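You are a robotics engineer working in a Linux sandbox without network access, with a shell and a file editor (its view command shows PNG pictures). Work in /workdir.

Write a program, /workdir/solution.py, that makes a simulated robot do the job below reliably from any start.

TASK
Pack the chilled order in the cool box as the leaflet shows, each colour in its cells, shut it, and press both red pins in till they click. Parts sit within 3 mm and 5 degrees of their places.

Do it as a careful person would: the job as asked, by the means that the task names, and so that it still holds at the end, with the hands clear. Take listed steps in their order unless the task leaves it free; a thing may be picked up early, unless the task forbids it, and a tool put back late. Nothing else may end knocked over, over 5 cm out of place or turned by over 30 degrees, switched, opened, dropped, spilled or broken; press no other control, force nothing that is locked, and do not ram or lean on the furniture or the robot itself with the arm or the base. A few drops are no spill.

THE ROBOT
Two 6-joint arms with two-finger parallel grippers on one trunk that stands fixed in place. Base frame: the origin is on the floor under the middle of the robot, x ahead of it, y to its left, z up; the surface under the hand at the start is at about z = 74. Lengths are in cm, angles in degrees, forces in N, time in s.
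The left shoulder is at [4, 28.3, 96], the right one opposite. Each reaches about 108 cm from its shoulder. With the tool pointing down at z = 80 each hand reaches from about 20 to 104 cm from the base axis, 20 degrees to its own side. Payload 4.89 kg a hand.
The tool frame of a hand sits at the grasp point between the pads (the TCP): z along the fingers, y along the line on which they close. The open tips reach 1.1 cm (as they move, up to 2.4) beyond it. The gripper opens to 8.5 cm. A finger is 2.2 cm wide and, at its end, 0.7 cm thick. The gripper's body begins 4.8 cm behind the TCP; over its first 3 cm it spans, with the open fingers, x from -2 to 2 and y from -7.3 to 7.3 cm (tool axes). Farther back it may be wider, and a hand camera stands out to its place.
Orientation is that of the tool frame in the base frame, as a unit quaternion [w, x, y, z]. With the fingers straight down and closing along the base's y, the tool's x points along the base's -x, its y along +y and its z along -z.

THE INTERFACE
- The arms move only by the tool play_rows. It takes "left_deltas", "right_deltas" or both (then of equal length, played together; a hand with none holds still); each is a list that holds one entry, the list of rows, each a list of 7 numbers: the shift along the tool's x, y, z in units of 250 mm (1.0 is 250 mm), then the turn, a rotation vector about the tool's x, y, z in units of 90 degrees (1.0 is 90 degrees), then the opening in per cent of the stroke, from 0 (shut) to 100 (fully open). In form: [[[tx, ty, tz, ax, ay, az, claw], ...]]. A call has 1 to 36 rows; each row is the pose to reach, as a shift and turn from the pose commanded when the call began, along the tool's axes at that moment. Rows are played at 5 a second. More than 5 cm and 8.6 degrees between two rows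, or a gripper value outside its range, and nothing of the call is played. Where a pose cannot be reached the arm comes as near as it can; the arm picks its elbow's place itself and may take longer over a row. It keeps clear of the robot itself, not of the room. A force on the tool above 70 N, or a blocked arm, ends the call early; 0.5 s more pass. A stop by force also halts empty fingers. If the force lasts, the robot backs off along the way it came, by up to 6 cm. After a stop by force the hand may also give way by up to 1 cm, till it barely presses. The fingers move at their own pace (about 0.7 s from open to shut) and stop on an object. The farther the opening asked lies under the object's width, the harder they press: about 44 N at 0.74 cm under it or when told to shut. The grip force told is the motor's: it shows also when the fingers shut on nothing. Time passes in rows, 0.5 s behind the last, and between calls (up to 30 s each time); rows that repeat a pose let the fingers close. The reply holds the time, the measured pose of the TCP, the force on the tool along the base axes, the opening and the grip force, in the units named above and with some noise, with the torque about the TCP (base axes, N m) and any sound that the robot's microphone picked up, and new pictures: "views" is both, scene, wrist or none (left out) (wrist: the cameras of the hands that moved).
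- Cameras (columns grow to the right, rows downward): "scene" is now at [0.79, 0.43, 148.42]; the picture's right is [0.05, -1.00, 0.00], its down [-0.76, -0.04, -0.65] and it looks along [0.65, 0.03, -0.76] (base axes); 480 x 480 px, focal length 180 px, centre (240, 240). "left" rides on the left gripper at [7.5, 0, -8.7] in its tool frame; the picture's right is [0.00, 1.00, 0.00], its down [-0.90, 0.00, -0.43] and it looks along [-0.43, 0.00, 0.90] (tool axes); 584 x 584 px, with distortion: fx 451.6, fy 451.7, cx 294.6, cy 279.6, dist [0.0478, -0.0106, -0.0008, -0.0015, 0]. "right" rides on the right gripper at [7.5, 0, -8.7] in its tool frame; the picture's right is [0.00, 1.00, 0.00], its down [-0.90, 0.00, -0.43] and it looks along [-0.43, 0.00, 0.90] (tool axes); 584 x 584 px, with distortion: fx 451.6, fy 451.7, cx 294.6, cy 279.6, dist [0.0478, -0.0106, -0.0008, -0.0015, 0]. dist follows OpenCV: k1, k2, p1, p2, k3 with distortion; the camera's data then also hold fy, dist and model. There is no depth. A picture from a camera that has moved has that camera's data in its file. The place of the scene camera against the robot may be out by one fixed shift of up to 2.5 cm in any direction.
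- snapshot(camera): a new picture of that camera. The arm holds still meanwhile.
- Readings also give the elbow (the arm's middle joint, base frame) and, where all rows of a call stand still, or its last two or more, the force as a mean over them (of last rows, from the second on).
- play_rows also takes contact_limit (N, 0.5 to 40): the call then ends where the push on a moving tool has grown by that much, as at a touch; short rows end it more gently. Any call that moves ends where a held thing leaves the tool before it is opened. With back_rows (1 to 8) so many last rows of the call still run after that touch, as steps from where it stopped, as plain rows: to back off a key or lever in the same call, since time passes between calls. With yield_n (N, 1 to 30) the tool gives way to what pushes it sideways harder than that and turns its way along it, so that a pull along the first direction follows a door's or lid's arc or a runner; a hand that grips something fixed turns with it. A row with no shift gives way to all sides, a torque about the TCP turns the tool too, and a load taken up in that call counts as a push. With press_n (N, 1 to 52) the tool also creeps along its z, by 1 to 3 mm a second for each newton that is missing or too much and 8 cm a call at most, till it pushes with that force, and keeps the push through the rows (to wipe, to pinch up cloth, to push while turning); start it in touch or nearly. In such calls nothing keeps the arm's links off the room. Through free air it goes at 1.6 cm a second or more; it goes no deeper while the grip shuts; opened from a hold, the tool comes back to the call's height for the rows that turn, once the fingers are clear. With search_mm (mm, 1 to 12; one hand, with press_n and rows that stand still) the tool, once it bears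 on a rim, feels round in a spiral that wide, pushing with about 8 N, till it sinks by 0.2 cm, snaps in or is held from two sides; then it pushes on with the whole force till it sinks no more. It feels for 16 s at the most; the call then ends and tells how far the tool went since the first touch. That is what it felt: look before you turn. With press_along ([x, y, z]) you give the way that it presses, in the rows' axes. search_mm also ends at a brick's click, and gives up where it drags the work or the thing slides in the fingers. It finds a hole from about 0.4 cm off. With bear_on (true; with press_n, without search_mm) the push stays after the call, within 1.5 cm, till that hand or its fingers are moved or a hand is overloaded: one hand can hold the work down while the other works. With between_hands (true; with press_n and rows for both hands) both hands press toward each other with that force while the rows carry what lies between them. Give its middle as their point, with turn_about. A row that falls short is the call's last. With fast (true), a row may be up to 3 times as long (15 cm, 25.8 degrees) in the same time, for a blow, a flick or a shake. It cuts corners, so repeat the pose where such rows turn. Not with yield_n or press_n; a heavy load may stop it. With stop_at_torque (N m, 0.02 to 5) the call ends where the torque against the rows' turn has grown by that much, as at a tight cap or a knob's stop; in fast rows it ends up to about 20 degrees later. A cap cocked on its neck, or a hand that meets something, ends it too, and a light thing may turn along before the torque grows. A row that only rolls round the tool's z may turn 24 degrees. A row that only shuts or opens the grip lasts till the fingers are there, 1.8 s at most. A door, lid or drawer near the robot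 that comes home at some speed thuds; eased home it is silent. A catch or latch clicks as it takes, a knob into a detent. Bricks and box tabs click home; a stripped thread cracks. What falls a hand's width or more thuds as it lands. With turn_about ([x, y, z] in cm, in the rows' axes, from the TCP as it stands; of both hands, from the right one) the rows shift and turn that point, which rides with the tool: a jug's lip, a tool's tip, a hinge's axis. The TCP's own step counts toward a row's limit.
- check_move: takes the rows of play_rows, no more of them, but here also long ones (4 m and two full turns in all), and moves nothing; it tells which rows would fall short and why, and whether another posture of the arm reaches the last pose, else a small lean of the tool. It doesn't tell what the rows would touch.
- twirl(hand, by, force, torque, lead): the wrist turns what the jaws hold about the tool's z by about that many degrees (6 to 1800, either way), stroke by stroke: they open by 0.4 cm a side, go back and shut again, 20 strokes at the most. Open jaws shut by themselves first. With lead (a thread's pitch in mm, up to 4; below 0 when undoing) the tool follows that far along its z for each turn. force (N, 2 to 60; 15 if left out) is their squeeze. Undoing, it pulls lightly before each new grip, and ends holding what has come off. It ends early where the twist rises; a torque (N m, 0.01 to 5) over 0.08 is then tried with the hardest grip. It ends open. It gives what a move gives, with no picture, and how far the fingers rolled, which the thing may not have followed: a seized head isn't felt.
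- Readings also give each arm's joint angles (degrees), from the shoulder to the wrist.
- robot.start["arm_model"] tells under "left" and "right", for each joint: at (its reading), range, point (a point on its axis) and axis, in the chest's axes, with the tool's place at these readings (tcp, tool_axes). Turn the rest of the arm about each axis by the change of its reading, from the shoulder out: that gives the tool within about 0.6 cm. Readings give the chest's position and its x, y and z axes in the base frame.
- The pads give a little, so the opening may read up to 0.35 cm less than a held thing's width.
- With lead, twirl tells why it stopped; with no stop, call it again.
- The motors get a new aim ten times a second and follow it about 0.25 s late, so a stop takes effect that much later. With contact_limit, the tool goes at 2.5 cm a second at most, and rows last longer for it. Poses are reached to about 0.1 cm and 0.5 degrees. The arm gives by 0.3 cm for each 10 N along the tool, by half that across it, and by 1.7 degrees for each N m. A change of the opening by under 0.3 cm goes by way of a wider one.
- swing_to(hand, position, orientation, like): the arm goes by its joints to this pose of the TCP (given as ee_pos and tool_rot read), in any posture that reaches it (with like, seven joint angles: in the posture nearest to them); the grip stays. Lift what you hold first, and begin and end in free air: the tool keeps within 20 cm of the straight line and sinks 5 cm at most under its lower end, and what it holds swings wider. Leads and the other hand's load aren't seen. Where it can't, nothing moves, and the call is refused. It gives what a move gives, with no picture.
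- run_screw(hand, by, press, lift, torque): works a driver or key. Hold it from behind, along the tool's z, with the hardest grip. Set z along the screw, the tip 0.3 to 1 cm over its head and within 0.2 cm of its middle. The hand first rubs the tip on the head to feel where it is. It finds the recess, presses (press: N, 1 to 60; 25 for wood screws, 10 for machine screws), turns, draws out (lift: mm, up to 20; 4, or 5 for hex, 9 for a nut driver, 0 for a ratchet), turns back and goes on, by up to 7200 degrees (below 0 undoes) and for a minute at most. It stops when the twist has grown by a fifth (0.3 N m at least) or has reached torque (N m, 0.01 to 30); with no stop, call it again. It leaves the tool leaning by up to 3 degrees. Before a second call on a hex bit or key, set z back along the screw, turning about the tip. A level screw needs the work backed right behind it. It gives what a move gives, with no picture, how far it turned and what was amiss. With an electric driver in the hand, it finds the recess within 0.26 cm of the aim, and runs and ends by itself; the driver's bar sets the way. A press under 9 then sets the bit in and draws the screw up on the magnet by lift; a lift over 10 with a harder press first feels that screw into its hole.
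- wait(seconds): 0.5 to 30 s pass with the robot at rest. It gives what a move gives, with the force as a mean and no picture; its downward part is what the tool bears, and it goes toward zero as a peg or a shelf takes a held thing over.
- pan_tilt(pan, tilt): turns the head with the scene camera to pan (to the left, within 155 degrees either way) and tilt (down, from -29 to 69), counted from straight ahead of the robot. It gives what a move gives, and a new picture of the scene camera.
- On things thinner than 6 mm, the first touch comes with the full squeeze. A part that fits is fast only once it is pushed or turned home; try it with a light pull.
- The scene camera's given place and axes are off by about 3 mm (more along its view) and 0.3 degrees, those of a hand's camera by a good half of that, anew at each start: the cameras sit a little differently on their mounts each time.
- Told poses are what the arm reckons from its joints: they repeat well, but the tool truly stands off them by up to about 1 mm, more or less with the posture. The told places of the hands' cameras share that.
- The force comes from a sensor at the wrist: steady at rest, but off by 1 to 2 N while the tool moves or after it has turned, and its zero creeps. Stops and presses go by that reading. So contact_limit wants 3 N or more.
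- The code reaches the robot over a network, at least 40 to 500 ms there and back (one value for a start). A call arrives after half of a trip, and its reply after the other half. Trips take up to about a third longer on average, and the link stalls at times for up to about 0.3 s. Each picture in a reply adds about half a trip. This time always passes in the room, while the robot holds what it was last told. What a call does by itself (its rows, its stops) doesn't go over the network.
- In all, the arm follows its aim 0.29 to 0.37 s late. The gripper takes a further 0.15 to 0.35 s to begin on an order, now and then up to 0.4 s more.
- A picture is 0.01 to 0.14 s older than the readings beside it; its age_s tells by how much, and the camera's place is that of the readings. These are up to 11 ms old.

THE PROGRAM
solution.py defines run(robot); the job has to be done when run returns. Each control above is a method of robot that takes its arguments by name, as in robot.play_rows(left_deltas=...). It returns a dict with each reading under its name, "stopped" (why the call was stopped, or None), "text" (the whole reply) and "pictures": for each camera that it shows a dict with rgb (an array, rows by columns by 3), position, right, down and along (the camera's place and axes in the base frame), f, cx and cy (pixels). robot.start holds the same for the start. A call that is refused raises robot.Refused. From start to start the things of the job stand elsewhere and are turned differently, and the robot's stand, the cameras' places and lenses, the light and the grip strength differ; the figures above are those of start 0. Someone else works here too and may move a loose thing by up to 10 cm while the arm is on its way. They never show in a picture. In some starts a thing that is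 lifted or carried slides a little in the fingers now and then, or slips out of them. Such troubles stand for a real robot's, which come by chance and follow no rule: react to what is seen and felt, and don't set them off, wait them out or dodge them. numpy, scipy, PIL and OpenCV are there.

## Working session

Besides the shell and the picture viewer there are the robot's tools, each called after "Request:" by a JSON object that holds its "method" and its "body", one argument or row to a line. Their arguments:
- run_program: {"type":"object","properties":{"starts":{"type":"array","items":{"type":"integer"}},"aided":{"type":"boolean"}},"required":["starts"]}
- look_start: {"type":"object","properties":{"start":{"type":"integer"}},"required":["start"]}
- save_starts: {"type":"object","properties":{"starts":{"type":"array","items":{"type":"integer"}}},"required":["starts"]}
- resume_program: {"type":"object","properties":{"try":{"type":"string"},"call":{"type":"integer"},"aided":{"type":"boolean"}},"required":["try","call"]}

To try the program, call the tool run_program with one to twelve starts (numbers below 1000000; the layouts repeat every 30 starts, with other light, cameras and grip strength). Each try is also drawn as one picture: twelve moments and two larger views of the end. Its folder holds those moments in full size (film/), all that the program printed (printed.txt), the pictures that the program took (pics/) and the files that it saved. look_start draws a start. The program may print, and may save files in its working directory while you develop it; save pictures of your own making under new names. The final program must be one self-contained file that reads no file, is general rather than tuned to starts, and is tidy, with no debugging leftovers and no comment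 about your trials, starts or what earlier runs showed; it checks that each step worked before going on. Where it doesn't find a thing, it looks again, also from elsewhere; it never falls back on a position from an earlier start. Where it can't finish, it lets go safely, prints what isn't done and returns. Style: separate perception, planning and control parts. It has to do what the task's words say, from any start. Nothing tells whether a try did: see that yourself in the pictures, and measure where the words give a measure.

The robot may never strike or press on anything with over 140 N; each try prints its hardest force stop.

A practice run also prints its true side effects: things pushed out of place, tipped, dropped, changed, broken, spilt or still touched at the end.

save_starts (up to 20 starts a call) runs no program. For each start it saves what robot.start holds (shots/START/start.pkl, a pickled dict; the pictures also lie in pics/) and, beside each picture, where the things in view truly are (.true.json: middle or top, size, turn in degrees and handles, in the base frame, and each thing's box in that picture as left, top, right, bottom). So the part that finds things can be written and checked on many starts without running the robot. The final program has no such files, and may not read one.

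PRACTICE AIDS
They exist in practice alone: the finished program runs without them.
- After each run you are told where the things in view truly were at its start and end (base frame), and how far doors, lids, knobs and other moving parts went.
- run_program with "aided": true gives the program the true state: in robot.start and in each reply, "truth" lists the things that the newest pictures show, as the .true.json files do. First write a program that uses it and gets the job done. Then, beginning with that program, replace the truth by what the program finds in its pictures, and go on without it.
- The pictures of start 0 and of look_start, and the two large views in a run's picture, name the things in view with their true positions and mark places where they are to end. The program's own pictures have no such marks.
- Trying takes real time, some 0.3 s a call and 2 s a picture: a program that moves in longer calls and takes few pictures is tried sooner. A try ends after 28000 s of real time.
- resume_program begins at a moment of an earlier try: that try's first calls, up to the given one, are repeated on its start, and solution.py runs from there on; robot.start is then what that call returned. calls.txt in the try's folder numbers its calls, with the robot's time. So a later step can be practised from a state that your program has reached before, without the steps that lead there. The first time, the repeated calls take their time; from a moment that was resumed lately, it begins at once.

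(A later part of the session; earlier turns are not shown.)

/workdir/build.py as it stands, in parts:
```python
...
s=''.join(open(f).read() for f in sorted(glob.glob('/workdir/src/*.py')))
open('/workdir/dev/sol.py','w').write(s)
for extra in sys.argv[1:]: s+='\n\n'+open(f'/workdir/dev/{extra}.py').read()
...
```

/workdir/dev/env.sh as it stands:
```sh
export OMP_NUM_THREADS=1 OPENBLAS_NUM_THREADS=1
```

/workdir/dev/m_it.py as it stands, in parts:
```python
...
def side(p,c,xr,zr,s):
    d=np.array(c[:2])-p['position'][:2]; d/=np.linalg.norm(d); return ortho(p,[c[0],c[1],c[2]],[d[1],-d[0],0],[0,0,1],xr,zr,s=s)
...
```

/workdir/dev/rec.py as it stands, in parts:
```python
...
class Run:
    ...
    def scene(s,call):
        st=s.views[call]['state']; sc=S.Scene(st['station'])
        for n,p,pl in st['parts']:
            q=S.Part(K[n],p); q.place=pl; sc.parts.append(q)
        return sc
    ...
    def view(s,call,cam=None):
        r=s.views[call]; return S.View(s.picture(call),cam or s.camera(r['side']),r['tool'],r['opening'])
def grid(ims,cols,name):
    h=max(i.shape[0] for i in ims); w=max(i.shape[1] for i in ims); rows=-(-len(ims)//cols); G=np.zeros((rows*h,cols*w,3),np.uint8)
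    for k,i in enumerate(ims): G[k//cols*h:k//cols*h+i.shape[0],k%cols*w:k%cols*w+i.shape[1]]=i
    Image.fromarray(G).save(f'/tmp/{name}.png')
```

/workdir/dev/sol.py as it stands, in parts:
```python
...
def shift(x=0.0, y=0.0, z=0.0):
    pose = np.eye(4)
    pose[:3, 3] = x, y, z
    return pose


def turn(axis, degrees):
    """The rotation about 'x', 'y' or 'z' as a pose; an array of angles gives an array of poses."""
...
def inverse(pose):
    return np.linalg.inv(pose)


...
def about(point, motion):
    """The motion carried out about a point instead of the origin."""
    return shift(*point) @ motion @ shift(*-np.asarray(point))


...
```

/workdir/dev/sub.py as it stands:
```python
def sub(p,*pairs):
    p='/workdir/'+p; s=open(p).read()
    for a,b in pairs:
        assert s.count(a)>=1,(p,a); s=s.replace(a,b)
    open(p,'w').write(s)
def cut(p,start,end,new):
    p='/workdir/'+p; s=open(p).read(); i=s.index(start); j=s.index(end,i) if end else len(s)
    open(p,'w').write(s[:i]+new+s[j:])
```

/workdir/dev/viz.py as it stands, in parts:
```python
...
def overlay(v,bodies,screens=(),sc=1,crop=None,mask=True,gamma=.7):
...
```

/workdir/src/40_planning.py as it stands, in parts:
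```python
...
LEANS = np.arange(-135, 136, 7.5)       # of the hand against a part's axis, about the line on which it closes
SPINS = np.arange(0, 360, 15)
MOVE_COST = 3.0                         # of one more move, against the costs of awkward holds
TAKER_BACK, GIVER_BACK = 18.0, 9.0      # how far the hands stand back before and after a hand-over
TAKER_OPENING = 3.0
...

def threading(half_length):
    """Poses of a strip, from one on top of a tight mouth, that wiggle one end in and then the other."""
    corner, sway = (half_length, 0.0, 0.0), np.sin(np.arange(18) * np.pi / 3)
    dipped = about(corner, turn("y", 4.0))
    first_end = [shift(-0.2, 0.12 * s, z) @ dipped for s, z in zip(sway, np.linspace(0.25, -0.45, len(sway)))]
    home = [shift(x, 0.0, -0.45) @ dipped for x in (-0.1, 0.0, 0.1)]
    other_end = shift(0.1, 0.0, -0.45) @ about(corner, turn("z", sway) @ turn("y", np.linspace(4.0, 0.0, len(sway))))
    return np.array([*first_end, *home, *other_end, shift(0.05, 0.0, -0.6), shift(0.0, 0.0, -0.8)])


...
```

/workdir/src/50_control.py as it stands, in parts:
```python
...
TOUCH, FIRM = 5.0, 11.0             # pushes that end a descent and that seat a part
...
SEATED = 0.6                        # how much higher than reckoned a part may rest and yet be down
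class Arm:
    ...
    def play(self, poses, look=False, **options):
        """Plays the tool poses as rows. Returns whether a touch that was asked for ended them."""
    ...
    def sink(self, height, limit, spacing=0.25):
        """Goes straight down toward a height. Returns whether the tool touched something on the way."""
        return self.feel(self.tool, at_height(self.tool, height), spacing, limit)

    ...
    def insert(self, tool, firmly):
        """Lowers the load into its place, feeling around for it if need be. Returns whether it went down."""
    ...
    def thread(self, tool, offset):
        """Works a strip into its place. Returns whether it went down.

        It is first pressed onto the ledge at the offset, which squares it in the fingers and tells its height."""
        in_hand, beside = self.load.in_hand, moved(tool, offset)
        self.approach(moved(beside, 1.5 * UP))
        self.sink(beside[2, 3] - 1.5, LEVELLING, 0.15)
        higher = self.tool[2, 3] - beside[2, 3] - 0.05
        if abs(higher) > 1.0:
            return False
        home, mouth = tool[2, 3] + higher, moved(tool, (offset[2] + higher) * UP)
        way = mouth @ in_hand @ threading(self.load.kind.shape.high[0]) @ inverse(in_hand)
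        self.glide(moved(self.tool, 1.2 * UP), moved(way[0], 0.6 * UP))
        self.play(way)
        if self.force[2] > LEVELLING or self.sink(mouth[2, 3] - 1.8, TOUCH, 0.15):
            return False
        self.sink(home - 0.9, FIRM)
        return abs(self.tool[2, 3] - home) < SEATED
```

```bash
cd /workdir && cat > /tmp/e3.py <<'EOF'
import sys; sys.path.insert(0,'/workdir/dev')
from sub import *
sub('src/40_planning.py',
 ('''    corner, sway = (half_length, 0.0, 0.0), np.sin(np.arange(18) * np.pi / 3)
    dipped = about(corner, turn("y", 4.0))
    first_end = [shift(-0.2, 0.12 * s, z) @ dipped for s, z in zip(sway, np.linspace(0.25, -0.45, len(sway)))]
''','''    corner = half_length, 0.0, 0.0
    dipped = about(corner, turn("y", 4.0))
    first_end = shift(-0.2, 0.0, 0.25) @ swaying(0.12, 0.7) @ dipped
'''),
 ('turn("z", sway) @ turn("y", np.linspace(4.0, 0.0, len(sway))))','turn("z", SWAY) @ turn("y", np.linspace(4.0, 0.0, len(SWAY))))'),
 ('def threading(half_length):','''def swaying(width, depth):
    """Poses of a strip that sways from side to side as it sinks."""
    return np.array([shift(0.0, width * s, -z) for s, z in zip(SWAY, np.linspace(0.0, depth, len(SWAY)))])


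def threading(half_length):'''),
 ('SPINS = np.arange(0, 360, 15)\n','SPINS = np.arange(0, 360, 15)\nSWAY = np.sin(np.arange(18) * np.pi / 3)\n'))
sub('src/50_control.py',
 ('''        self.sink(home - 0.9, FIRM)
        return''','''        self.sink(home - 0.9, FIRM)
        if self.tool[2, 3] > home + SEATED:     # it has caught where the strips cross
            self.play(self.tool @ in_hand @ swaying(0.2, 0.4) @ inverse(in_hand))
            self.sink(home - 0.9, FIRM)
        return'''))
EOF
python3 /tmp/e3.py && python3 build.py hook && cd dev && . ./env.sh && (timeout 560 python3 t_plan.py 0 1 2 3 4 5 6 7 8 9 > /tmp/f1.txt 2>&1 & timeout 560 python3 t_plan.py 10 11 12 13 14 15 16 17 18 19 > /tmp/f2.txt 2>&1; wait; cat /tmp/f1.txt /tmp/f2.txt | cut -c1-330)
```

```text
0 [74. 12.] 24 t48 ice _R0:38/52>>up(11.1) ice _R2:0/0>>lie(18.7) ice _R3:30/60>>up(13.3) temp_R1:23/22>>lie(13.9) temp_R0:60/30(8.6) pin_L2:33/30(7.2)
1 [79.  7.] 24 t42 ice _R3:7/8>>lie(18.7) ice _R3:30/60>>up(13.2) temp_R1:30/60>>up(11.7) carr_R1:15/15>>lie(12.4) carr_L0:60/30(7.5) pinR3:23/23(8.0)
2 [69. -3.] 24 t40 yellR0:30/30>>up(10.7) ice _R3:37/52>>up(13.5) ice _R2:0/0>>lie(18.1) ice _L3:30/60>>up(13.1)
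3 [84. 12.] 23 t34 ice R2:15/15>>up(9.2) ice _R0:22/23>>lie(13.8) ice _L0:68/23(8.9) kale_R0:37/52>>up(11.3) carrR0:30/30(6.0)
4 [69.  2.] 22 t41 ice _R2:15/75>>up(15.1) beet_R0:7/8>>lie(12.5) beet_R0:60/30(8.5)
5 [74. 12.] 22 t30 ice _L0:38/52>>up(11.1) ice _R0:38/52>>up(11.2)
6 [79.  7.] 24 t47 ice _R0:45/45>>up(11.1) ice _L3:30/60>>up(13.4) ice _R3:23/23>>lie(19.4) ice _L3:30/60>>up(13.3) pinL2:30/30(7.1)
7 [69. 12.] 24 t49 ice _R3:30/60>>up(13.3) ice _L3:15/75>>up(14.0) carr_R1:15/75>>up(12.9) pin_L3:0/0>>lie(16.3) pin_L2:38/52(9.2)
8 [84. 12.] 25 t53 ice R2:23/23>>up(9.8) ice _L0:37/52>>up(11.0) ice _R3:22/23>>lie(19.7) ice _R3:30/60>>up(13.3) temp_R0:23/23>>lie(12.3) temp_R0:60/30(7.4) carrR0:30/30(6.0)
9 [79. 12.] 25 t54 ice _R3:30/60>>up(13.3) ice _L3:30/60>>up(13.8) ice _R3:15/15>>lie(19.2) ice _R3:30/60>>up(13.3) beet_R1:15/15>>lie(12.8) beet_R0:60/30(7.4)
10 [74.  7.] 25 t54 ice _R3:30/60>>up(13.1) ice _R3:22/23>>lie(19.3) ice _R3:37/52>>up(13.2) kale_R0:15/15>>lie(12.1) kale_R0:60/30(7.5) beet_R0:15/15>>lie(11.9) beet_R0:60/30(7.5)
11 [69. -3.] 23 t39 ice _R2:0/0>>lie(18.1) ice _R3:30/60>>up(13.2) carr_R0:0/0>>lie(11.2) carr_R0:60/30(7.5)
12 [74.  7.] 24 t41 ice _R2:0/0>>lie(18.1) ice _L3:30/60>>up(13.2) kale_L0:38/52>>up(11.3) carr_L0:30/60>>up(11.5) pin_L2:38/53(9.5)
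13 [79. -3.] 22 t29 carr_R0:38/52>>up(11.3) carr_R0:22/23>>lie(12.3) carr_R0:60/30(7.5)
14 [74.  7.] 21 t28 carr_R0:7/8>>lie(11.5) carr_R0:60/30(7.5)
15 [74.  7.] 22 t32 kale_R0:30/60>>up(11.5) carr_R1:23/67>>up(12.3)
16 [69. 12.] 22 t37 kale_L0:30/60>>up(11.7) carr_L0:38/52>>up(11.6)
17 [74.  2.] 21 t36 beet_R0:0/0>>lie(11.5) beet_R0:60/30(7.5)
18 [74. 12.] 22 t44 ice _L3:30/60>>up(13.2) kale_R0:15/15>>lie(12.9) kale_L0:60/30(8.5)
19 [79.  7.] 24 t49 ice _R3:30/60>>up(13.5) ice _R3:7/8>>lie(18.7) ice _R3:30/60>>up(13.2) carr_R0:7/8>>lie(11.7) carr_R0:60/30(7.5)
```

Request:
{"method": "run_program", "body": {
  "starts": [15,16,17,18,19,7,3,13]
}}

```text
start 15: the program ran to its end; ended at 994 s after 304 calls; force stops 0; side effects: none; picture: runs/015_start15/film.png
truly, at the start (base frame, cm): cool box lid middle [62.3, 39.0, 78.8], turned -168.0 degrees; ice block middle [47.6, 9.1, 78.5], turned -139.0 degrees; ice block middle [64.1, -30.0, 79.7], turned 146.0 degrees; ice block middle [72.4, -38.9, 78.5], turned 95.0 degrees; ice block middle [58.5, -38.8, 78.5], turned 80.0 degrees; brown grid strip middle [60.3, 15.5, 77.7], turned -90.0 degrees; yellow grid strip middle [60.3, -1.0, 77.7], turned -90.0 degrees; brown grid strip middle [55.3, 15.5, 77.7], turned -90.0 degrees; yellow grid strip middle [55.3, -1.0, 77.7], turned -90.0 degrees; carrot juice bottle middle [81.4, -40.9, 78.4], turned 98.0 degrees; kale juice bottle middle [44.4, -3.3, 75.8], turned 90.0 degrees; carrot juice bottle middle [43.6, -23.1, 75.8], turned -89.0 degrees; beet juice bottle middle [79.1, -34.9, 79.6], turned -24.0 degrees; temperature logger middle [63.0, -22.8, 79.5], turned -75.0 degrees; beet juice bottle middle [75.8, -27.5, 79.6], turned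 -77.0 degrees; carrot juice bottle middle [48.4, -30.1, 78.4], turned 13.0 degrees
truly, at the end (base frame, cm): cool box lid middle [74.3, 7.0, 86.4], turned 90.0 degrees; seal pin middle [74.3, -6.8, 83.5], turned -147.0 degrees; seal pin middle [74.3, 20.8, 83.5], turned -141.0 degrees
The order is packed, the lid is on and both pins are home.

start 16: the program ran to its end; ended at 984 s after 302 calls; force stops 0; side effects: none; picture: runs/015_start16/film.png
truly, at the start (base frame, cm): cool box lid middle [63.0, 46.5, 78.8], turned 131.0 degrees; ice block middle [57.1, -25.9, 79.7], turned -47.0 degrees; ice block middle [48.4, -34.4, 78.5], turned -121.0 degrees; ice block middle [70.6, -17.8, 79.7], turned 92.0 degrees; ice block middle [63.3, -19.7, 79.7], turned 11.0 degrees; brown grid strip middle [55.3, 20.5, 77.7], turned -90.0 degrees; yellow grid strip middle [55.3, 4.0, 77.7], turned -90.0 degrees; brown grid strip middle [50.3, 20.5, 77.7], turned -90.0 degrees; yellow grid strip middle [50.3, 4.0, 77.7], turned -90.0 degrees; carrot juice bottle middle [43.0, -17.4, 78.4], turned 82.0 degrees; kale juice bottle middle [75.8, -11.5, 79.6], turned -90.0 degrees; carrot juice bottle middle [38.7, 8.2, 75.8], turned -90.0 degrees; beet juice bottle middle [71.0, -34.5, 78.4], turned -23.0 degrees; temperature logger middle [41.7, -11.6, 78.3], turned -8.0 degrees; beet juice bottle middle [85.8, -15.6, 78.4], turned 95.0 degrees; carrot juice bottle middle [80.0, -18.2, 79.6], turned 134.0 degrees
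truly, at the end (base frame, cm): cool box lid middle [69.3, 12.0, 86.4], turned 90.0 degrees; seal pin middle [69.3, 25.8, 83.5], turned -36.0 degrees
The order is packed, the lid is on and both pins are home.

start 17: the program ran to its end; ended at 907 s after 296 calls; force stops 0; side effects: none; picture: runs/015_start17/film.png
truly, at the start (base frame, cm): cool box lid middle [65.1, 35.0, 78.8], turned 17.0 degrees; ice block middle [45.8, 2.1, 78.5], turned -58.0 degrees; ice block middle [48.2, -6.9, 78.5], turned 141.0 degrees; ice block middle [63.8, -20.9, 79.7], turned -122.0 degrees; ice block middle [45.5, -24.0, 78.5], turned 30.0 degrees; brown grid strip middle [60.3, 10.5, 77.7], turned -90.0 degrees; yellow grid strip middle [60.3, -6.0, 77.7], turned -90.0 degrees; brown grid strip middle [55.3, 10.5, 77.7], turned -90.0 degrees; yellow grid strip middle [55.3, -6.0, 77.7], turned -90.0 degrees; carrot juice bottle middle [48.7, -37.7, 78.4], turned -88.0 degrees; kale juice bottle middle [83.2, -35.6, 79.6], turned -118.0 degrees; carrot juice bottle middle [52.8, -22.0, 79.6], turned -31.0 degrees; beet juice bottle middle [79.9, -48.0, 75.8], turned 0.0 degrees; temperature logger middle [66.5, -44.4, 78.3], turned -13.0 degrees; beet juice bottle middle [91.8, -26.2, 78.4], turned -127.0 degrees; carrot juice bottle middle [85.2, -27.2, 79.6], turned 51.0 degrees
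truly, at the end (base frame, cm): cool box lid middle [74.3, 2.0, 86.4], turned -90.0 degrees; seal pin middle [74.4, -11.7, 83.5], turned 97.0 degrees; seal pin middle [74.3, 15.9, 83.5], turned 62.0 degrees
Looking again, as the beet juice is not where it was.
The order is packed, the lid is on and both pins are home.

start 18: the program ran to its end; ended at 996 s after 320 calls; force stops 0; side effects: none; picture: runs/015_start18/film.png
truly, at the start (base frame, cm): cool box lid middle [67.0, 48.0, 78.8], turned 137.0 degrees; ice block middle [64.9, -20.2, 79.7], turned -86.0 degrees; ice block middle [52.7, -20.5, 79.7], turned -25.0 degrees; ice block middle [42.7, 12.1, 75.0], turned 174.0 degrees; ice block middle [64.4, -13.0, 79.7], turned -61.0 degrees; brown grid strip middle [60.3, 20.5, 77.7], turned -90.0 degrees; yellow grid strip middle [60.3, 4.0, 77.7], turned -90.0 degrees; brown grid strip middle [55.3, 20.5, 77.7], turned -90.0 degrees; yellow grid strip middle [55.3, 4.0, 77.7], turned -90.0 degrees; carrot juice bottle middle [80.4, -30.0, 79.6], turned -160.0 degrees; kale juice bottle middle [92.4, -18.9, 75.8], turned 90.0 degrees; carrot juice bottle middle [67.3, -29.0, 79.6], turned -35.0 degrees; beet juice bottle middle [73.1, -35.4, 78.4], turned -71.0 degrees; temperature logger middle [65.7, -36.8, 78.3], turned 39.0 degrees; beet juice bottle middle [74.0, -9.5, 79.6], turned 108.0 degrees; carrot juice bottle middle [80.2, -15.4, 79.6], turned 84.0 degrees
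truly, at the end (base frame, cm): cool box lid middle [74.3, 12.0, 86.4], turned 90.0 degrees; seal pin middle [74.3, 25.9, 83.5], turned 37.0 degrees; labelled carton middle [23.0, -65.0, 94.5], turned 178.0 degrees
Looking again, as the ice block slipped out of the fingers.
Looking again, as the carrot juice slipped out of the fingers.
The order is packed, the lid is on and both pins are home.

start 19: the program ran to its end; ended at 920 s after 290 calls; force stops 0; side effects: none; picture: runs/015_start19/film.png
truly, at the start (base frame, cm): cool box lid middle [69.9, 35.5, 78.8], turned 0.0 degrees; ice block middle [49.7, -5.2, 75.0], turned -163.0 degrees; ice block middle [73.3, -27.2, 79.7], turned 66.0 degrees; ice block middle [92.8, -22.9, 78.5], turned -8.0 degrees; ice block middle [77.8, -43.2, 75.0], turned -73.0 degrees; brown grid strip middle [65.3, 15.5, 77.7], turned -90.0 degrees; yellow grid strip middle [65.3, -1.0, 77.7], turned -90.0 degrees; brown grid strip middle [60.3, 15.5, 77.7], turned -90.0 degrees; yellow grid strip middle [60.3, -1.0, 77.7], turned -90.0 degrees; carrot juice bottle middle [79.4, -15.8, 79.6], turned -28.0 degrees; kale juice bottle middle [66.3, -29.5, 79.6], turned 116.0 degrees; carrot juice bottle middle [82.0, -22.2, 79.6], turned -66.0 degrees; beet juice bottle middle [94.4, -33.9, 78.4], turned 126.0 degrees; temperature logger middle [70.2, -39.6, 78.3], turned -145.0 degrees; beet juice bottle middle [73.3, -13.9, 79.6], turned 28.0 degrees; carrot juice bottle middle [84.1, -30.0, 79.6], turned 147.0 degrees
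truly, at the end (base frame, cm): cool box lid middle [70.2, 35.5, 78.8], turned 0.0 degrees; ice block middle [49.7, -5.2, 75.0], turned -163.0 degrees; ice block middle [73.4, -27.2, 79.7], turned 66.0 degrees; ice block middle [92.8, -22.9, 78.5], turned -8.0 degrees; ice block middle [77.8, -43.2, 75.0], turned -73.0 degrees; brown grid strip middle [77.5, 7.0, 79.3], turned -90.0 degrees; yellow grid strip middle [65.6, -0.9, 77.7], turned -90.0 degrees; brown grid strip middle [53.5, 15.6, 74.1], turned -91.0 degrees; yellow grid strip middle [60.6, -0.9, 77.7], turned -90.0 degrees; carrot juice bottle middle [79.6, -15.8, 79.6], turned -29.0 degrees; kale juice bottle middle [66.4, -29.4, 79.6], turned 116.0 degrees; carrot juice bottle middle [82.2, -22.2, 79.6], turned -66.0 degrees; beet juice bottle middle [94.4, -33.9, 78.4], turned 126.0 degrees; temperature logger middle [70.2, -39.6, 78.3], turned -145.0 degrees; beet juice bottle middle [73.5, -13.9, 79.6], turned 27.0 degrees; carrot juice bottle middle [84.2, -30.0, 79.6], turned 147.0 degrees
Looking again, as the brown strip slipped out of the fingers.
Looking again, as the fingers did not close on the brown strip.
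Looking again, as the brown strip is not to be found.
Looking again, as the brown strip is not to be found.
Looking again, as the brown strip is not to be found.
Looking again, as the brown strip is not to be found.
Looking again, as no hand can get at the brown strip.
Looking again, as the brown strip is not to be found.
Giving up, as no hand can get at the brown strip. Not done: 1 x brown strip to put in place, 2 x yellow strip to put in place, 4 x ice block to put in place, 1 x temperature logger to put in place, 2 x kale juice to put in place, 2 x beet juice to put in place, 4 x carrot juice to put in place, 1 x lid to put in place, 2 x pin to put in place, 2 x pin to press.

start 7: the program ran to its end; ended at 238 s after 68 calls; force stops 0; side effects: none; picture: runs/015_start7/film.png
truly, at the start (base frame, cm): cool box lid middle [59.0, 43.6, 78.8], turned -158.0 degrees; ice block middle [41.0, -1.2, 75.0], turned -180.0 degrees; ice block middle [40.0, 17.3, 75.0], turned 23.0 degrees; ice block middle [41.3, -8.1, 78.5], turned 113.0 degrees; ice block middle [57.0, -5.8, 79.7], turned -89.0 degrees; brown grid strip middle [55.3, 20.5, 77.7], turned -90.0 degrees; yellow grid strip middle [55.3, 4.0, 77.7], turned -90.0 degrees; brown grid strip middle [50.3, 20.5, 77.7], turned -90.0 degrees; yellow grid strip middle [50.3, 4.0, 77.7], turned -90.0 degrees; carrot juice bottle middle [38.9, -21.5, 75.8], turned -87.0 degrees; kale juice bottle middle [82.8, -15.3, 78.4], turned -14.0 degrees; carrot juice bottle middle [73.0, -36.4, 78.4], turned 9.0 degrees; beet juice bottle middle [51.4, -30.7, 79.6], turned -62.0 degrees; temperature logger middle [73.1, -20.4, 79.5], turned 42.0 degrees; beet juice bottle middle [76.9,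 -14.2, 79.6], turned -83.0 degrees; carrot juice bottle middle [60.9, -34.5, 78.4], turned -15.0 degrees
truly, at the end (base frame, cm): cool box lid middle [59.0, 43.6, 78.8], turned -158.0 degrees; ice block middle [41.0, -1.2, 75.0], turned -180.0 degrees; ice block middle [40.0, 17.3, 75.0], turned 23.0 degrees; ice block middle [41.3, -8.1, 78.5], turned 113.0 degrees; ice block middle [57.0, -5.8, 79.7], turned -89.0 degrees; brown grid strip middle [58.4, 20.1, 76.8], turned -90.0 degrees; yellow grid strip middle [55.3, 4.0, 77.7], turned -90.0 degrees; brown grid strip middle [67.2, 12.0, 79.3], turned -90.0 degrees; yellow grid strip middle [50.3, 4.0, 77.7], turned -90.0 degrees; carrot juice bottle middle [38.9, -21.5, 75.8], turned -87.0 degrees; kale juice bottle middle [82.8, -15.3, 78.4], turned -14.0 degrees; carrot juice bottle middle [73.0, -36.4, 78.4], turned 9.0 degrees; beet juice bottle middle [51.4, -30.7, 79.6], turned -62.0 degrees; temperature logger middle [73.1, -20.4, 79.5], turned 42.0 degrees; beet juice bottle middle [76.9, -14.2, 79.6], turned -83.0 degrees; carrot juice bottle middle [60.9, -34.5, 78.4], turned -15.0 degrees
Looking again, as the brown strip slipped out of the fingers.
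Looking again, as no hand can get at the brown strip.
Looking again, as no hand can get at the brown strip.
Looking again, as no hand can get at the brown strip.
Looking again, as no hand can get at the brown strip.
Looking again, as no hand can get at the brown strip.
Looking again, as no hand can get at the brown strip.
Giving up, as no hand can get at the brown strip. Not done: 1 x brown strip to put in place, 2 x yellow strip to put in place, 4 x ice block to put in place, 1 x temperature logger to put in place, 2 x kale juice to put in place, 2 x beet juice to put in place, 4 x carrot juice to put in place, 1 x lid to put in place, 2 x pin to put in place, 2 x pin to press.

start 3: the program ran to its end; ended at 1179 s after 326 calls; force stops 0; side effects: none; picture: runs/015_start3/film.png
truly, at the start (base frame, cm): cool box lid middle [76.3, 41.7, 78.8], turned 179.0 degrees; ice block middle [57.2, -23.0, 78.5], turned 134.0 degrees; ice block middle [85.2, -38.2, 76.8], turned -170.0 degrees; ice block middle [66.0, -37.1, 78.5], turned 53.0 degrees; ice block middle [69.4, -30.2, 79.7], turned 159.0 degrees; brown grid strip middle [70.3, 20.5, 77.7], turned -90.0 degrees; yellow grid strip middle [70.3, 4.0, 77.7], turned -90.0 degrees; brown grid strip middle [65.3, 20.5, 77.7], turned -90.0 degrees; yellow grid strip middle [65.3, 4.0, 77.7], turned -90.0 degrees; carrot juice bottle middle [98.6, -24.2, 78.4], turned -113.0 degrees; kale juice bottle middle [54.1, -8.9, 75.8], turned 90.0 degrees; carrot juice bottle middle [91.5, -17.8, 79.6], turned -159.0 degrees; beet juice bottle middle [72.6, -5.7, 79.6], turned 83.0 degrees; temperature logger middle [78.9, -36.1, 78.3], turned 60.0 degrees; beet juice bottle middle [93.3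, -30.7, 79.6], turned 162.0 degrees; carrot juice bottle middle [77.7, -30.5, 79.6], turned 0.0 degrees
truly, at the end (base frame, cm): cool box lid middle [84.3, 11.9, 86.4], turned 90.0 degrees; seal pin middle [84.3, -1.8, 83.5], turned -39.0 degrees; seal pin middle [84.3, 25.8, 83.5], turned -28.0 degrees; labelled carton middle [33.0, -65.0, 94.5], turned 178.0 degrees
Looking again, as the ice block slipped out of the fingers.
The order is packed, the lid is on and both pins are home.

start 13: the program ran to its end; ended at 1178 s after 339 calls; force stops 0; side effects: none; picture: runs/015_start13/film.png
truly, at the start (base frame, cm): cool box lid middle [77.4, 30.2, 78.8], turned 94.0 degrees; ice block middle [78.5, -49.2, 78.5], turned 81.0 degrees; ice block middle [68.7, -50.0, 78.5], turned -93.0 degrees; ice block middle [52.6, -37.0, 78.5], turned 53.0 degrees; ice block middle [87.5, -50.6, 78.5], turned -80.0 degrees; brown grid strip middle [65.3, 5.5, 77.7], turned -90.0 degrees; yellow grid strip middle [65.3, -11.0, 77.7], turned -90.0 degrees; brown grid strip middle [60.3, 5.5, 77.7], turned -90.0 degrees; yellow grid strip middle [60.3, -11.0, 77.7], turned -90.0 degrees; carrot juice bottle middle [82.8, -44.0, 79.6], turned -79.0 degrees; kale juice bottle middle [82.8, -31.1, 79.6], turned -32.0 degrees; carrot juice bottle middle [50.3, -14.2, 75.8], turned 92.0 degrees; beet juice bottle middle [94.4, -31.3, 78.4], turned -152.0 degrees; temperature logger middle [62.3, -51.0, 78.3], turned -17.0 degrees; beet juice bottle middle [53.1, -44.4, 78.4], turned 25.0 degrees; carrot juice bottle middle [87.6, -37.5, 79.6], turned -101.0 degrees
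truly, at the end (base frame, cm): cool box lid middle [79.3, -2.9, 86.4], turned 90.0 degrees; seal pin middle [79.3, -16.7, 83.5], turned 39.0 degrees; seal pin middle [79.3, 10.9, 83.5], turned 66.0 degrees
Looking again, as the left arm fell short.
Looking again, as the left arm fell short.
The order is packed, the lid is on and both pins are home.
```

```bash
cd /workdir && sed -n '/pick brown/,$p' runs/015_start19/log.txt | tail -n +11 | cut -c1-220 | head -60; echo; sed -n '/pick brown/,$p' runs/015_start7/log.txt | tail -n +11 | cut -c1-220 | head -24; echo; grep -B6 -A3 "fell short" runs/015_start13/log.txt | cut -c1-200
```

```text
[33 124]    measure_part q0.93 d(0.00 -0.09 -0.01|0.1 -0.1 0.1)
[34 128]    . r 7 {'contact_limit': 11.0} [65.29 15.48 83.83] F [ 0.6 -0.3  0. ] M [0.05 0.1  0.  ] w 1.55 0.0 
[34 128]    measure_part q0.91 d(0.01 0.01 -0.01|0.2 -0.1 0.0)
[35 130]    . r 8 {'contact_limit': 5.0} [65.4  15.54 80.76] F [-1.1  0.2 -0.2] M [-0.03 -0.16  0.  ] w 1.55 0.1 
[37 136] place w0.26
[38 138]    load foot [ 0.02 -0.    0.03] angle 0.2
[38 138]    measure_landmark q0.92 d(-0.00 -0.03 -0.04|0.0 0.0 0.0)
[39 140]    . r 3 {'contact_limit': 11.0} [77.22  7.07 90.58] F [ 0.1 -0.2  0. ] M [0.04 0.   0.01] w 0.26 17.1 
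[39 140] thread to [77.22  7.07 82.34] [-1.   -0.    4.95]
[40 142]    . r 4 {'contact_limit': 11.0} [76.18  7.1  88.78] F [ 0.4  0.6 -0.3] M [-0.08  0.06  0.  ] w 0.26 17.0 
[41 146]    . r 21 {'contact_limit': 14.0} [76.2   7.11 87.38] F [-0.3  0.1  0.7] M [ 0.08 -0.02  0.  ] w 0.26 17.2 stopped in row 18 (right hand): TOUCH
[45 160]    . r 8 {'contact_limit': 5.0} [77.19  7.06 85.48] F [0.3 0.2 0.9] M [-0.03  0.04  0.01] w 0.26 17.2 
[46 165]    . r 18 {'contact_limit': 11.0} [77.25  7.07 82.34] F [-0.3 -0.1  0.2] M [ 0.01 -0.07  0.02] w 0.26 17.2 stopped in row 18 (right hand): TOUCH
[48 169]    is_seated q0.97 d(0.05 -0.10 0.04|0.8 -0.2 -0.1)
[48 169] pick brown strip right at[-21.53   8.44  75.41] tilt90 grip3 slant0/45 -> None [-24.34  -7.08 114.99]
[49 173]    measure_part q0.72 d(-0.03 0.05 0.00|0.0 0.0 2.2)
[50 178]    . r 10 {'contact_limit': 11.0} [57.81 21.7  80.41] F [0.  0.7 1.1] M [-0.11  0.    0.01] w 6.34 0.0 
[50 178]    measure_part q0.48 d(-0.14 0.00 0.05|0.1 -0.1 0.3)
[51 183]    . r 18 {'contact_limit': 5.0} [57.59 21.72 77.05] F [ 0.6 -0.2 -0.2] M [0.03 0.08 0.  ] w 6.34 0.1 
[53 188] TROUBLE pick the fingers did not close on the brown strip
[53 188] recover [-22.75  14.76  77.63]
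[57 200] update 3 views 0.2s missing ['brown strip'] gone [('brown strip', array([-21.69,   8.5 ,  75.46]))] new []
[65 224] update 11 views 0.5s missing ['brown strip'] gone [] new []
[74 250] update 19 views 0.7s missing ['brown strip'] gone [] new []
[83 278] update 27 views 0.8s missing ['brown strip'] gone [] new []
[92 304] update 35 views 1.0s missing ['brown strip'] gone [] new []
[92 304] TROUBLE next_move the brown strip is not to be found
[92 304] recover [ 0. -0.  0.]
[95 313] update 3 views 0.2s missing ['brown strip'] gone [] new []
[104 340] update 11 views 0.5s missing ['brown strip'] gone [] new []
[113 366] update 19 views 0.7s missing ['brown strip'] gone [] new []
[122 393] update 27 views 3.8s missing ['brown strip'] gone [] new []
[131 423] update 35 views 4.2s missing ['brown strip'] gone [] new []
[131 423] TROUBLE next_move the brown strip is not to be found
[131 423] recover [ 0. -0.  0.]
[134 437] update 3 views 0.2s missing ['brown strip'] gone [] new []
[143 464] update 11 views 0.5s missing ['brown strip'] gone [] new []
[152 492] update 19 views 0.7s missing ['brown strip'] gone [] new []
[161 520] update 27 views 0.9s missing ['brown strip'] gone [] new []
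[170 547] update 35 views 1.1s missing ['brown strip'] gone [] new []
[170 547] TROUBLE next_move the brown strip is not to be found
[170 547] recover [ 0. -0.  0.]
[173 558] update 3 views 0.2s missing ['brown strip'] gone [] new []
[182 586] update 11 views 0.5s missing ['brown strip'] gone [] new []
[191 612] update 19 views 0.7s missing ['brown strip'] gone [] new []
[200 639] update 27 views 0.8s missing ['brown strip'] gone [] new []
[209 666] update 35 views 1.1s missing ['brown strip'] gone [] new []
[209 666] TROUBLE next_move the brown strip is not to be found
[209 666] recover [ 0. -0.  0.]
[212 676] update 3 views 0.2s missing ['brown strip'] gone [] new []
[221 702] update 11 views 2.3s missing [] gone [] new [('brown strip', array([-4.78, -6.09, 75.34]), 90)]
[221 702] TROUBLE next_move no hand can get at the brown strip
[221 702] recover [-4.78 -6.09 75.34]
[224 716] update 3 views 0.2s missing ['brown strip'] gone [] new []
[232 740] update 11 views 0.6s missing ['brown strip'] gone [] new []
[241 766] update 19 views 0.7s missing ['brown strip'] gone [] new []
[250 793] update 27 views 1.0s missing ['brown strip'] gone [] new []
[259 820] update 35 views 1.1s missing ['brown strip'] gone [] new []
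[259 820] TROUBLE next_move the brown strip is not to be found
[259 820] recover [ 0. -0.  0.]

[32 108]    . r 4 {'contact_limit': 11.0} [66.2  11.97 88.78] F [0.1 0.  0.1] M [ 0.02  0.01 -0.01] w 0.27 32.4 
[33 112]    . r 21 {'contact_limit': 14.0} [66.24 11.97 87.37] F [-0.1  0.   1.2] M [ 0.06 -0.02 -0.01] w 0.27 32.3 stopped in row 18 (right hand): TOUCH
[37 125]    . r 8 {'contact_limit': 5.0} [67.18 12.01 85.48] F [-0.3 -0.6  0.1] M [ 0.08 -0.03 -0.01] w 0.27 32.3 
[38 129]    . r 18 {'contact_limit': 11.0} [67.2  12.01 82.34] F [ 0.7 -0.1  0.5] M [ 0.07  0.08 -0.01] w 0.27 32.2 stopped in row 18 (right hand): TOUCH
[40 133]    is_seated q0.98 d(0.03 -0.02 -0.02|0.8 -0.3 0.0)
[40 133] pick brown strip right at[-13.96   8.51  77.7 ] tilt0 grip0 slant0/0 -> 0 [ 2.1  0.  76.8]
[41 135]    measure_part q0.93 d(-0.07 -0.01 -0.01|0.0 -0.1 0.2)
[42 138]    . r 8 {'contact_limit': 11.0} [55.27 20.46 83.76] F [-0.5  0.4  0.2] M [-0.06 -0.07  0.02] w 1.59 0.0 
[42 138]    measure_part q0.90 d(0.02 0.01 -0.01|0.0 -0.0 -0.0)
[43 141]    . r 8 {'contact_limit': 5.0} [55.31 20.54 80.82] F [-0.6  0.3  1.2] M [-0.04 -0.09  0.  ] w 1.59 0.1 
[45 146] place w0.27
[46 147] {'stopped': 'stopped in row 7 (right hand): the held thing left the tool; the commanded pose is now the measured one', 't': 147.4, 'heard': 'thud', 'stopped in row 7 (right hand)': 'the held thing left the tool;
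[46 147]    . r 7 {} [70.5  12.68 92.64] F [-0.8  0.3  0. ] M [-0.02 -0.11 -0.02] w 0.0 31.1 stopped in row 7 (right hand): the held thing left the tool; the commanded pose is now the measured one heard: thud
[46 147] TROUBLE place the brown strip slipped out of the fingers
[46 147] recover [ 1.2   0.67 92.64]
[49 155] update 3 views 1.4s missing [] gone [] new [('brown strip', array([-10.45,   8.35,  75.31]), 90)]
[49 155] TROUBLE next_move no hand can get at the brown strip
[49 155] recover [-10.45   8.35  75.31]
[52 166] update 3 views 1.4s missing [] gone [] new [('brown strip', array([-10.82,   8.08,  76.75]), 53)]
[52 166] TROUBLE next_move no hand can get at the brown strip
[52 166] recover [-10.82   8.08  76.75]
[55 180] update 3 views 1.4s missing [] gone [] new [('brown strip', array([-10.88,   8.06,  76.77]), 53)]
[55 180] TROUBLE next_move no hand can get at the brown strip
[55 180] recover [-10.88   8.06  76.77]

[80 286] place w0.29
[81 290]    load foot [-0.   -0.03 -0.  ] angle 0.2
[81 290]    measure_landmark q0.95 d(0.15 0.09 -0.00|0.0 0.0 -0.1)
[82 292]    . l 4 {'contact_limit': 11.0} [79.41 -4.87 90.64] F [0.7 0.2 0. ] M [-0.02  0.1   0.  ] w 0.29 25.6 
[82 292] thread to [79.44 -4.91 82.41] [ 0.01 -7.72  6.7 ]
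[83 296]    . l 9 {'contact_limit': 11.0} [ 79.31 -11.12  90.5 ] F [ 0.   0.  -0.3] M [ 0.    0.01 -0.01] w 0.29 25.5 
[83 296] TROUBLE thread the left arm fell short
[83 296] recover [ 0.01 -8.2  90.5 ]
[84 297] place w0.29
[85 301]    load foot [-0.    0.    0.03] angle 0.1
--
[98 343] place w0.29
[99 347]    load foot [-0.   -0.04 -0.01] angle 0.1
[99 347]    measure_landmark q0.96 d(0.12 0.09 0.01|0.0 0.0 -0.1)
[100 350]    . l 4 {'contact_limit': 11.0} [79.43 -4.95 90.59] F [-0.7  0.5  0. ] M [-0.07 -0.12  0.  ] w 0.29 25.3 
[100 350] thread to [79.42 -4.9  82.42] [ 0.01 -7.72  6.7 ]
[101 354]    . l 9 {'contact_limit': 11.0} [ 79.23 -11.48  90.57] F [ 0.2  0.7 -0.5] M [-0.09  0.03  0.  ] w 0.29 26.3 
[101 354] TROUBLE thread the left arm fell short
[101 354] recover [-0.07 -8.56 90.57]
[102 355] place w0.29
[103 359]    load foot [0.   0.   0.03] angle 0.1
```

```bash
cd /workdir && for r in runs/00[89]_* runs/01[035]_*; do [ -f $r/log.txt ] && awk -v r=$r '/\] pick /{n++; last=$4" "$5; t0=$2} /\] place w/{ph="carry"} /\] pick /{ph="lift"} /left the tool/ && /\. [lr] /{print r, "move",n,last,ph,$2,t0,$6,$7,$8,$9,$10}' $r/log.txt; done | cut -c1-140; ls runs/015_start19/film runs/015_start19/pics | head -30
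```

```text
runs/009_start0 move 10 ice block lift 413] 396] {} [ 93.82 -29.1 84.87]
runs/009_start0 move 15 temperature logger lift 574] 555] {} [44.13 2.65 84.62] F
runs/009_start0 move 17 kale juice lift 641] 623] {} [72.05 -8.8 92. ]
runs/009_start0 move 28 pin left carry 997] 975] {} [ 71.37 -29.12 90.17]
runs/009_start2 move 1 brown strip carry 110] 86] {} [50.23 5.61 91.7 ]
runs/009_start2 move 8 ice block lift 376] 364] {} [ 83.72 -29.26 90.33]
runs/010_start7 move 2 brown strip lift 125] 115] {} [55.29 20.49 86.89] F
runs/010_start7 move 4 yellow strip carry 181] 162] {} [51.28 4.36 91.88] F
runs/010_start8 move 13 temperature logger lift 553] 526] {} [ 83.39 -41.82 89.26]
runs/010_start9 move 13 temperature logger lift 514] 500] {} [ 57.73 -20.58 95.56]
runs/013_start14 move 21 kale juice lift 713] 700] {} [ 46.41 -30.81 89.05]
runs/013_start14 move 25 beet juice lift 813] 800] {} [ 78. -30.47 92.5
runs/013_start3 move 3 brown strip carry 215] 200] {} [86.1 12.11 91.95] F
runs/013_start3 move 6 yellow strip lift 375] 362] {} [65.28 4.01 87.26] F
runs/013_start3 move 15 ice block lift 896] 882] {} [ 65.33 -36.71 88.46]
runs/013_start3 move 27 kale juice lift 1351] 1331] {} [ 49.4 -12.71 88.99]
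runs/015_start18 move 8 ice block carry 412] 386] {} [45.3 26.96 93.45] F
runs/015_start18 move 18 carrot juice carry 769] 752] {} [79.27 -6.42 96.27] F
runs/015_start19 move 1 brown strip lift 109] 86] {} [60.38 15.51 91.68] F
runs/015_start3 move 6 ice block carry 400] 376] {} [80.44 -5.81 95.93] F
runs/015_start7 move 2 brown strip carry 147] 133] {} [70.5 12.68 92.64] F
runs/015_start19/film:
00_0s.png
01_42s.png
02_73s.png
03_117s.png
04_166s.png
05_213s.png
06_304s.png
07_377s.png
08_528s.png
09_731s.png
10_814s.png
11_920s.png

runs/015_start19/pics:
000_left.json
000_left.png
000_right.json
000_right.png
000_scene.json
000_scene.png
002_left.json
002_left.png
004_left.json
004_left.png
005_left.json
005_left.png
007_left.json
007_left.png
008_left.json
```

```bash
cd /workdir/dev && . ./env.sh && cat > /tmp/q.py <<'EOF'
import sys; sys.path.insert(0,'/workdir/dev')
from rec import *
ims=[]
r=Run('015_start19'); print([c for c in r.views if c<70])
for c in (49,50,55):
    sc=r.scene(c); v=r.view(c); P=[p for p in sc.parts if p.kind is S.BROWN and not p.packed]
    ims.append(overlay(v,P,sc=.8))
r=Run('015_start7'); print([c for c in r.views if c<70])
P=[p for p in r.scene(53).parts if p.kind is S.BROWN and not p.packed] or [p for p in r.scene(56).parts if p.kind is S.BROWN and not p.packed]
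for c in (47,48,49):
    v=r.view(c); ims.append(overlay(v,P,sc=.8))
grid(ims,3,'x')
EOF
python3 /tmp/q.py
```

```text
[2, 3, 4, 5, 6, 7, 8, 9, 10, 11, 13, 14, 15, 16, 17, 18, 19, 20, 21, 22, 23, 24, 25, 26, 30, 31, 32, 33, 34, 38, 48, 49, 50, 55, 56, 57, 58, 59, 60, 61, 62, 63, 64, 65, 67, 68, 69]
[2, 3, 4, 5, 6, 7, 8, 9, 10, 11, 13, 14, 15, 16, 17, 18, 19, 20, 21, 22, 23, 24, 25, 26, 30, 40, 41, 42, 47, 48, 49, 50, 51, 52, 53, 54, 55, 56, 57, 58, 59, 60, 61, 62, 63, 64, 65, 66, 67]
```

View /tmp/x.png

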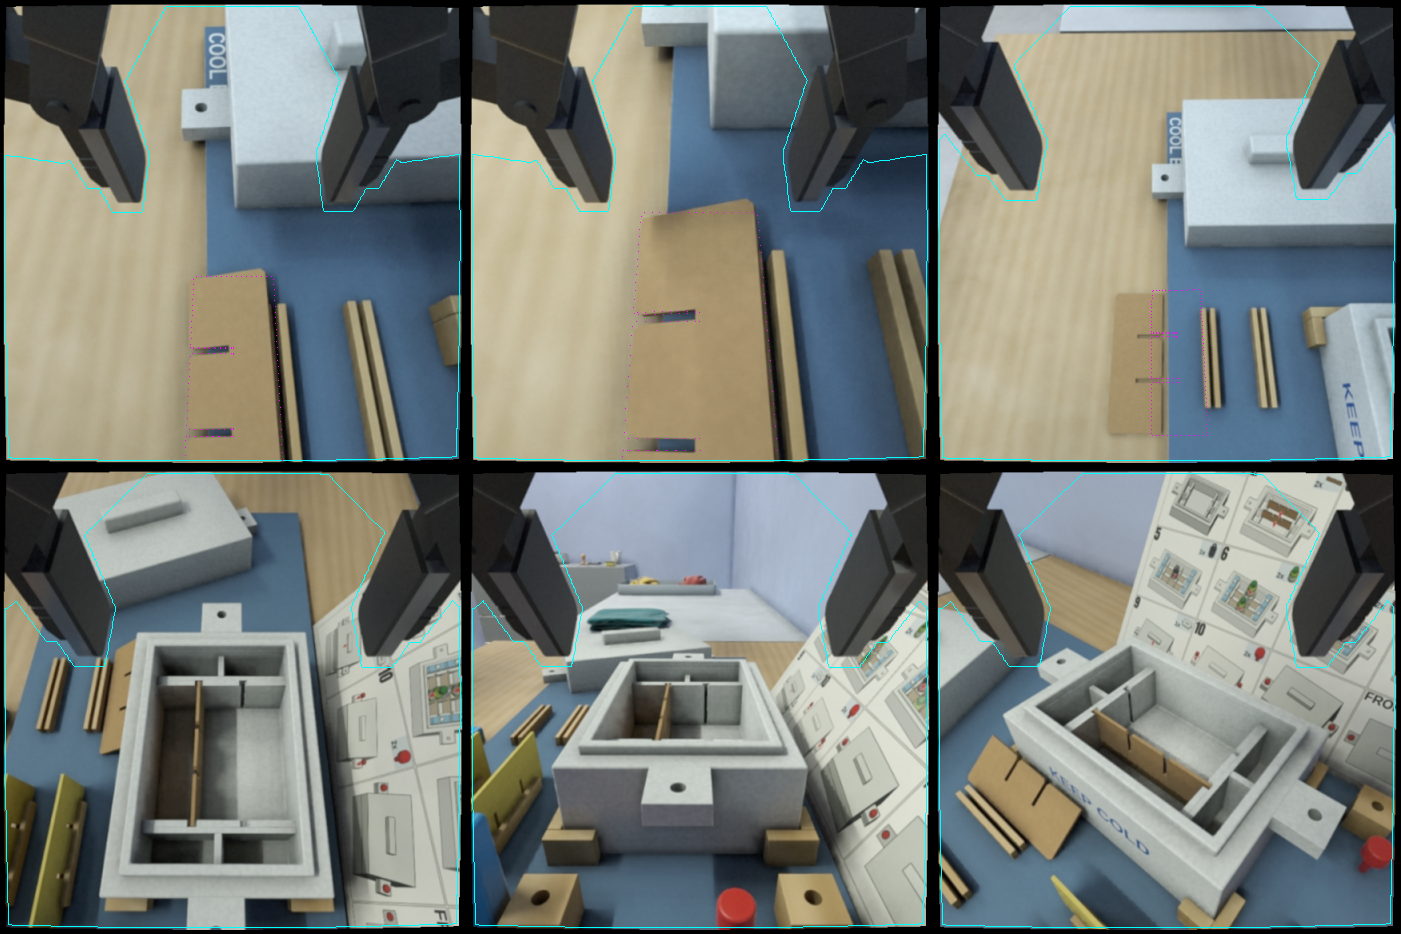

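```bash
cd /workdir && python3 - <<'EOF'
import importlib
for m in 'mujoco pybullet numba cffi torch jax trimesh'.split():
    try: importlib.import_module(m); print(m,'yes')
    except Exception as e: print(m,'no')
EOF
which gcc g++ cc clang; cat dev/data.py; cat dev/t_find.py | head -40
```

```text
mujoco yes
pybullet no
numba no
cffi no
torch no
jax no
trimesh no
import sys,glob,pickle,json; sys.path.insert(0,'/workdir/dev')
import numpy as np
def survey(n):
    st,out=pickle.load(open(glob.glob(f'/workdir/runs/00[67]_start{n}/survey.pkl')[0],'rb'))
    tr=json.load(open(f'/workdir/shots/{n}/pics/000_scene.true.json'))['things']
    t=[x for x in tr if 'brown' in x['name']][0]['centre']
    return st,out,tr,np.array([t[0]+14,t[1]-8.5,0])
import sol as S
KIND={'carrot':S.CARROT,'kale':S.KALE,'beet':S.BEET,'temper':S.LOGGER,'ice':S.ICE,'brown':S.BROWN,'yellow':S.YELLOW,'cool box lid':S.LID}
def kind_of(t): return next(k for n,k in KIND.items() if t['name'].startswith(n))
def calibrated(n):
    st,out,tr,c=survey(n); V=[]; poses=[]
    for side in S.SIDES:
        cam=S.Camera(); W=[(o['tag'],S.View(o['pic'],cam,o['tool'],o['width'])) for o in out if o['side']==side]
        pose,q=S.calibrate([v for t,v in W if t=='box'],S.shift(*c)); assert q>.8,(n,q)
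        poses.append(pose)
        for t,v in W: v.tag=t; v.side=side; V.append(v)
    return st,V,tr,S.Scene(poses[0]@S.twist(S.step_of(S.inverse(poses[0])@poses[1])/2))
def balance(V,sc):
    for side in S.SIDES:
        W=[v for v in V if v.side==side and v.tag=='box']; P=S.apply(sc.station,[(x,y,S.RIM_Z) for x in(-7.6,7.6) for y in np.linspace(-10,10,20)])
        W[0].camera.cast=np.median(np.vstack([S.chroma(v.lookup(v.image,v.project(P)))[v.lookup(v.clear,v.project(P))>0] for v in W]),0)
def layout(n):
    station,L=pickle.load(open(f'/workdir/dev/layout{n}.pkl','rb')); sc=S.Scene(station); K={k.name:k for k,_ in S.LEAFLET}
    sc.parts=[S.Part(K[k],p) for k,p in L]; return sc
from viz import *; from data import *; import time
for n in [int(a) for a in sys.argv[1:]]:
    st,V,tr,sc=calibrated(n); t0=time.time()
    S.update_parts(sc,V); parts=sc.parts
    for k,_ in S.LEAFLET:
        if sc.missing(k): print(n,'MISSING',k.name)
    errs=[]
    for t in tr:
        k=kind_of(t); c=[p for p in parts if p.kind is k]
        if not c: continue
        p=min(c,key=lambda p:np.linalg.norm(p.middle-t['centre'])); e=p.middle-t['centre']; errs.append(e)
        if np.linalg.norm(e)>.3 or abs(p.tilt-t['tilt'])>3: print(n,'OFF',t['name'],t['centre'],t['tilt'],e,round(p.tilt))
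    print(n,'t%.0f'%(time.time()-t0),'mean',np.mean(errs,0),'sd',np.std(errs,0),'pins',[(round(p.tilt),round(p.middle[2],2)) for p in parts if p.kind is S.PIN and p.tilt>20])
    pickle.dump((sc.station,[(p.kind.name,p.pose) for p in parts]),open(f'/workdir/dev/layout{n}.pkl','wb'))which: no gcc in (/usr/local/sbin:/usr/local/bin:/usr/sbin:/usr/bin:/sbin:/bin)
which: no g++ in (/usr/local/sbin:/usr/local/bin:/usr/sbin:/usr/bin:/sbin:/bin)
which: no cc in (/usr/local/sbin:/usr/local/bin:/usr/sbin:/usr/bin:/sbin:/bin)
which: no clang in (/usr/local/sbin:/usr/local/bin:/usr/sbin:/usr/bin:/sbin:/bin)
```

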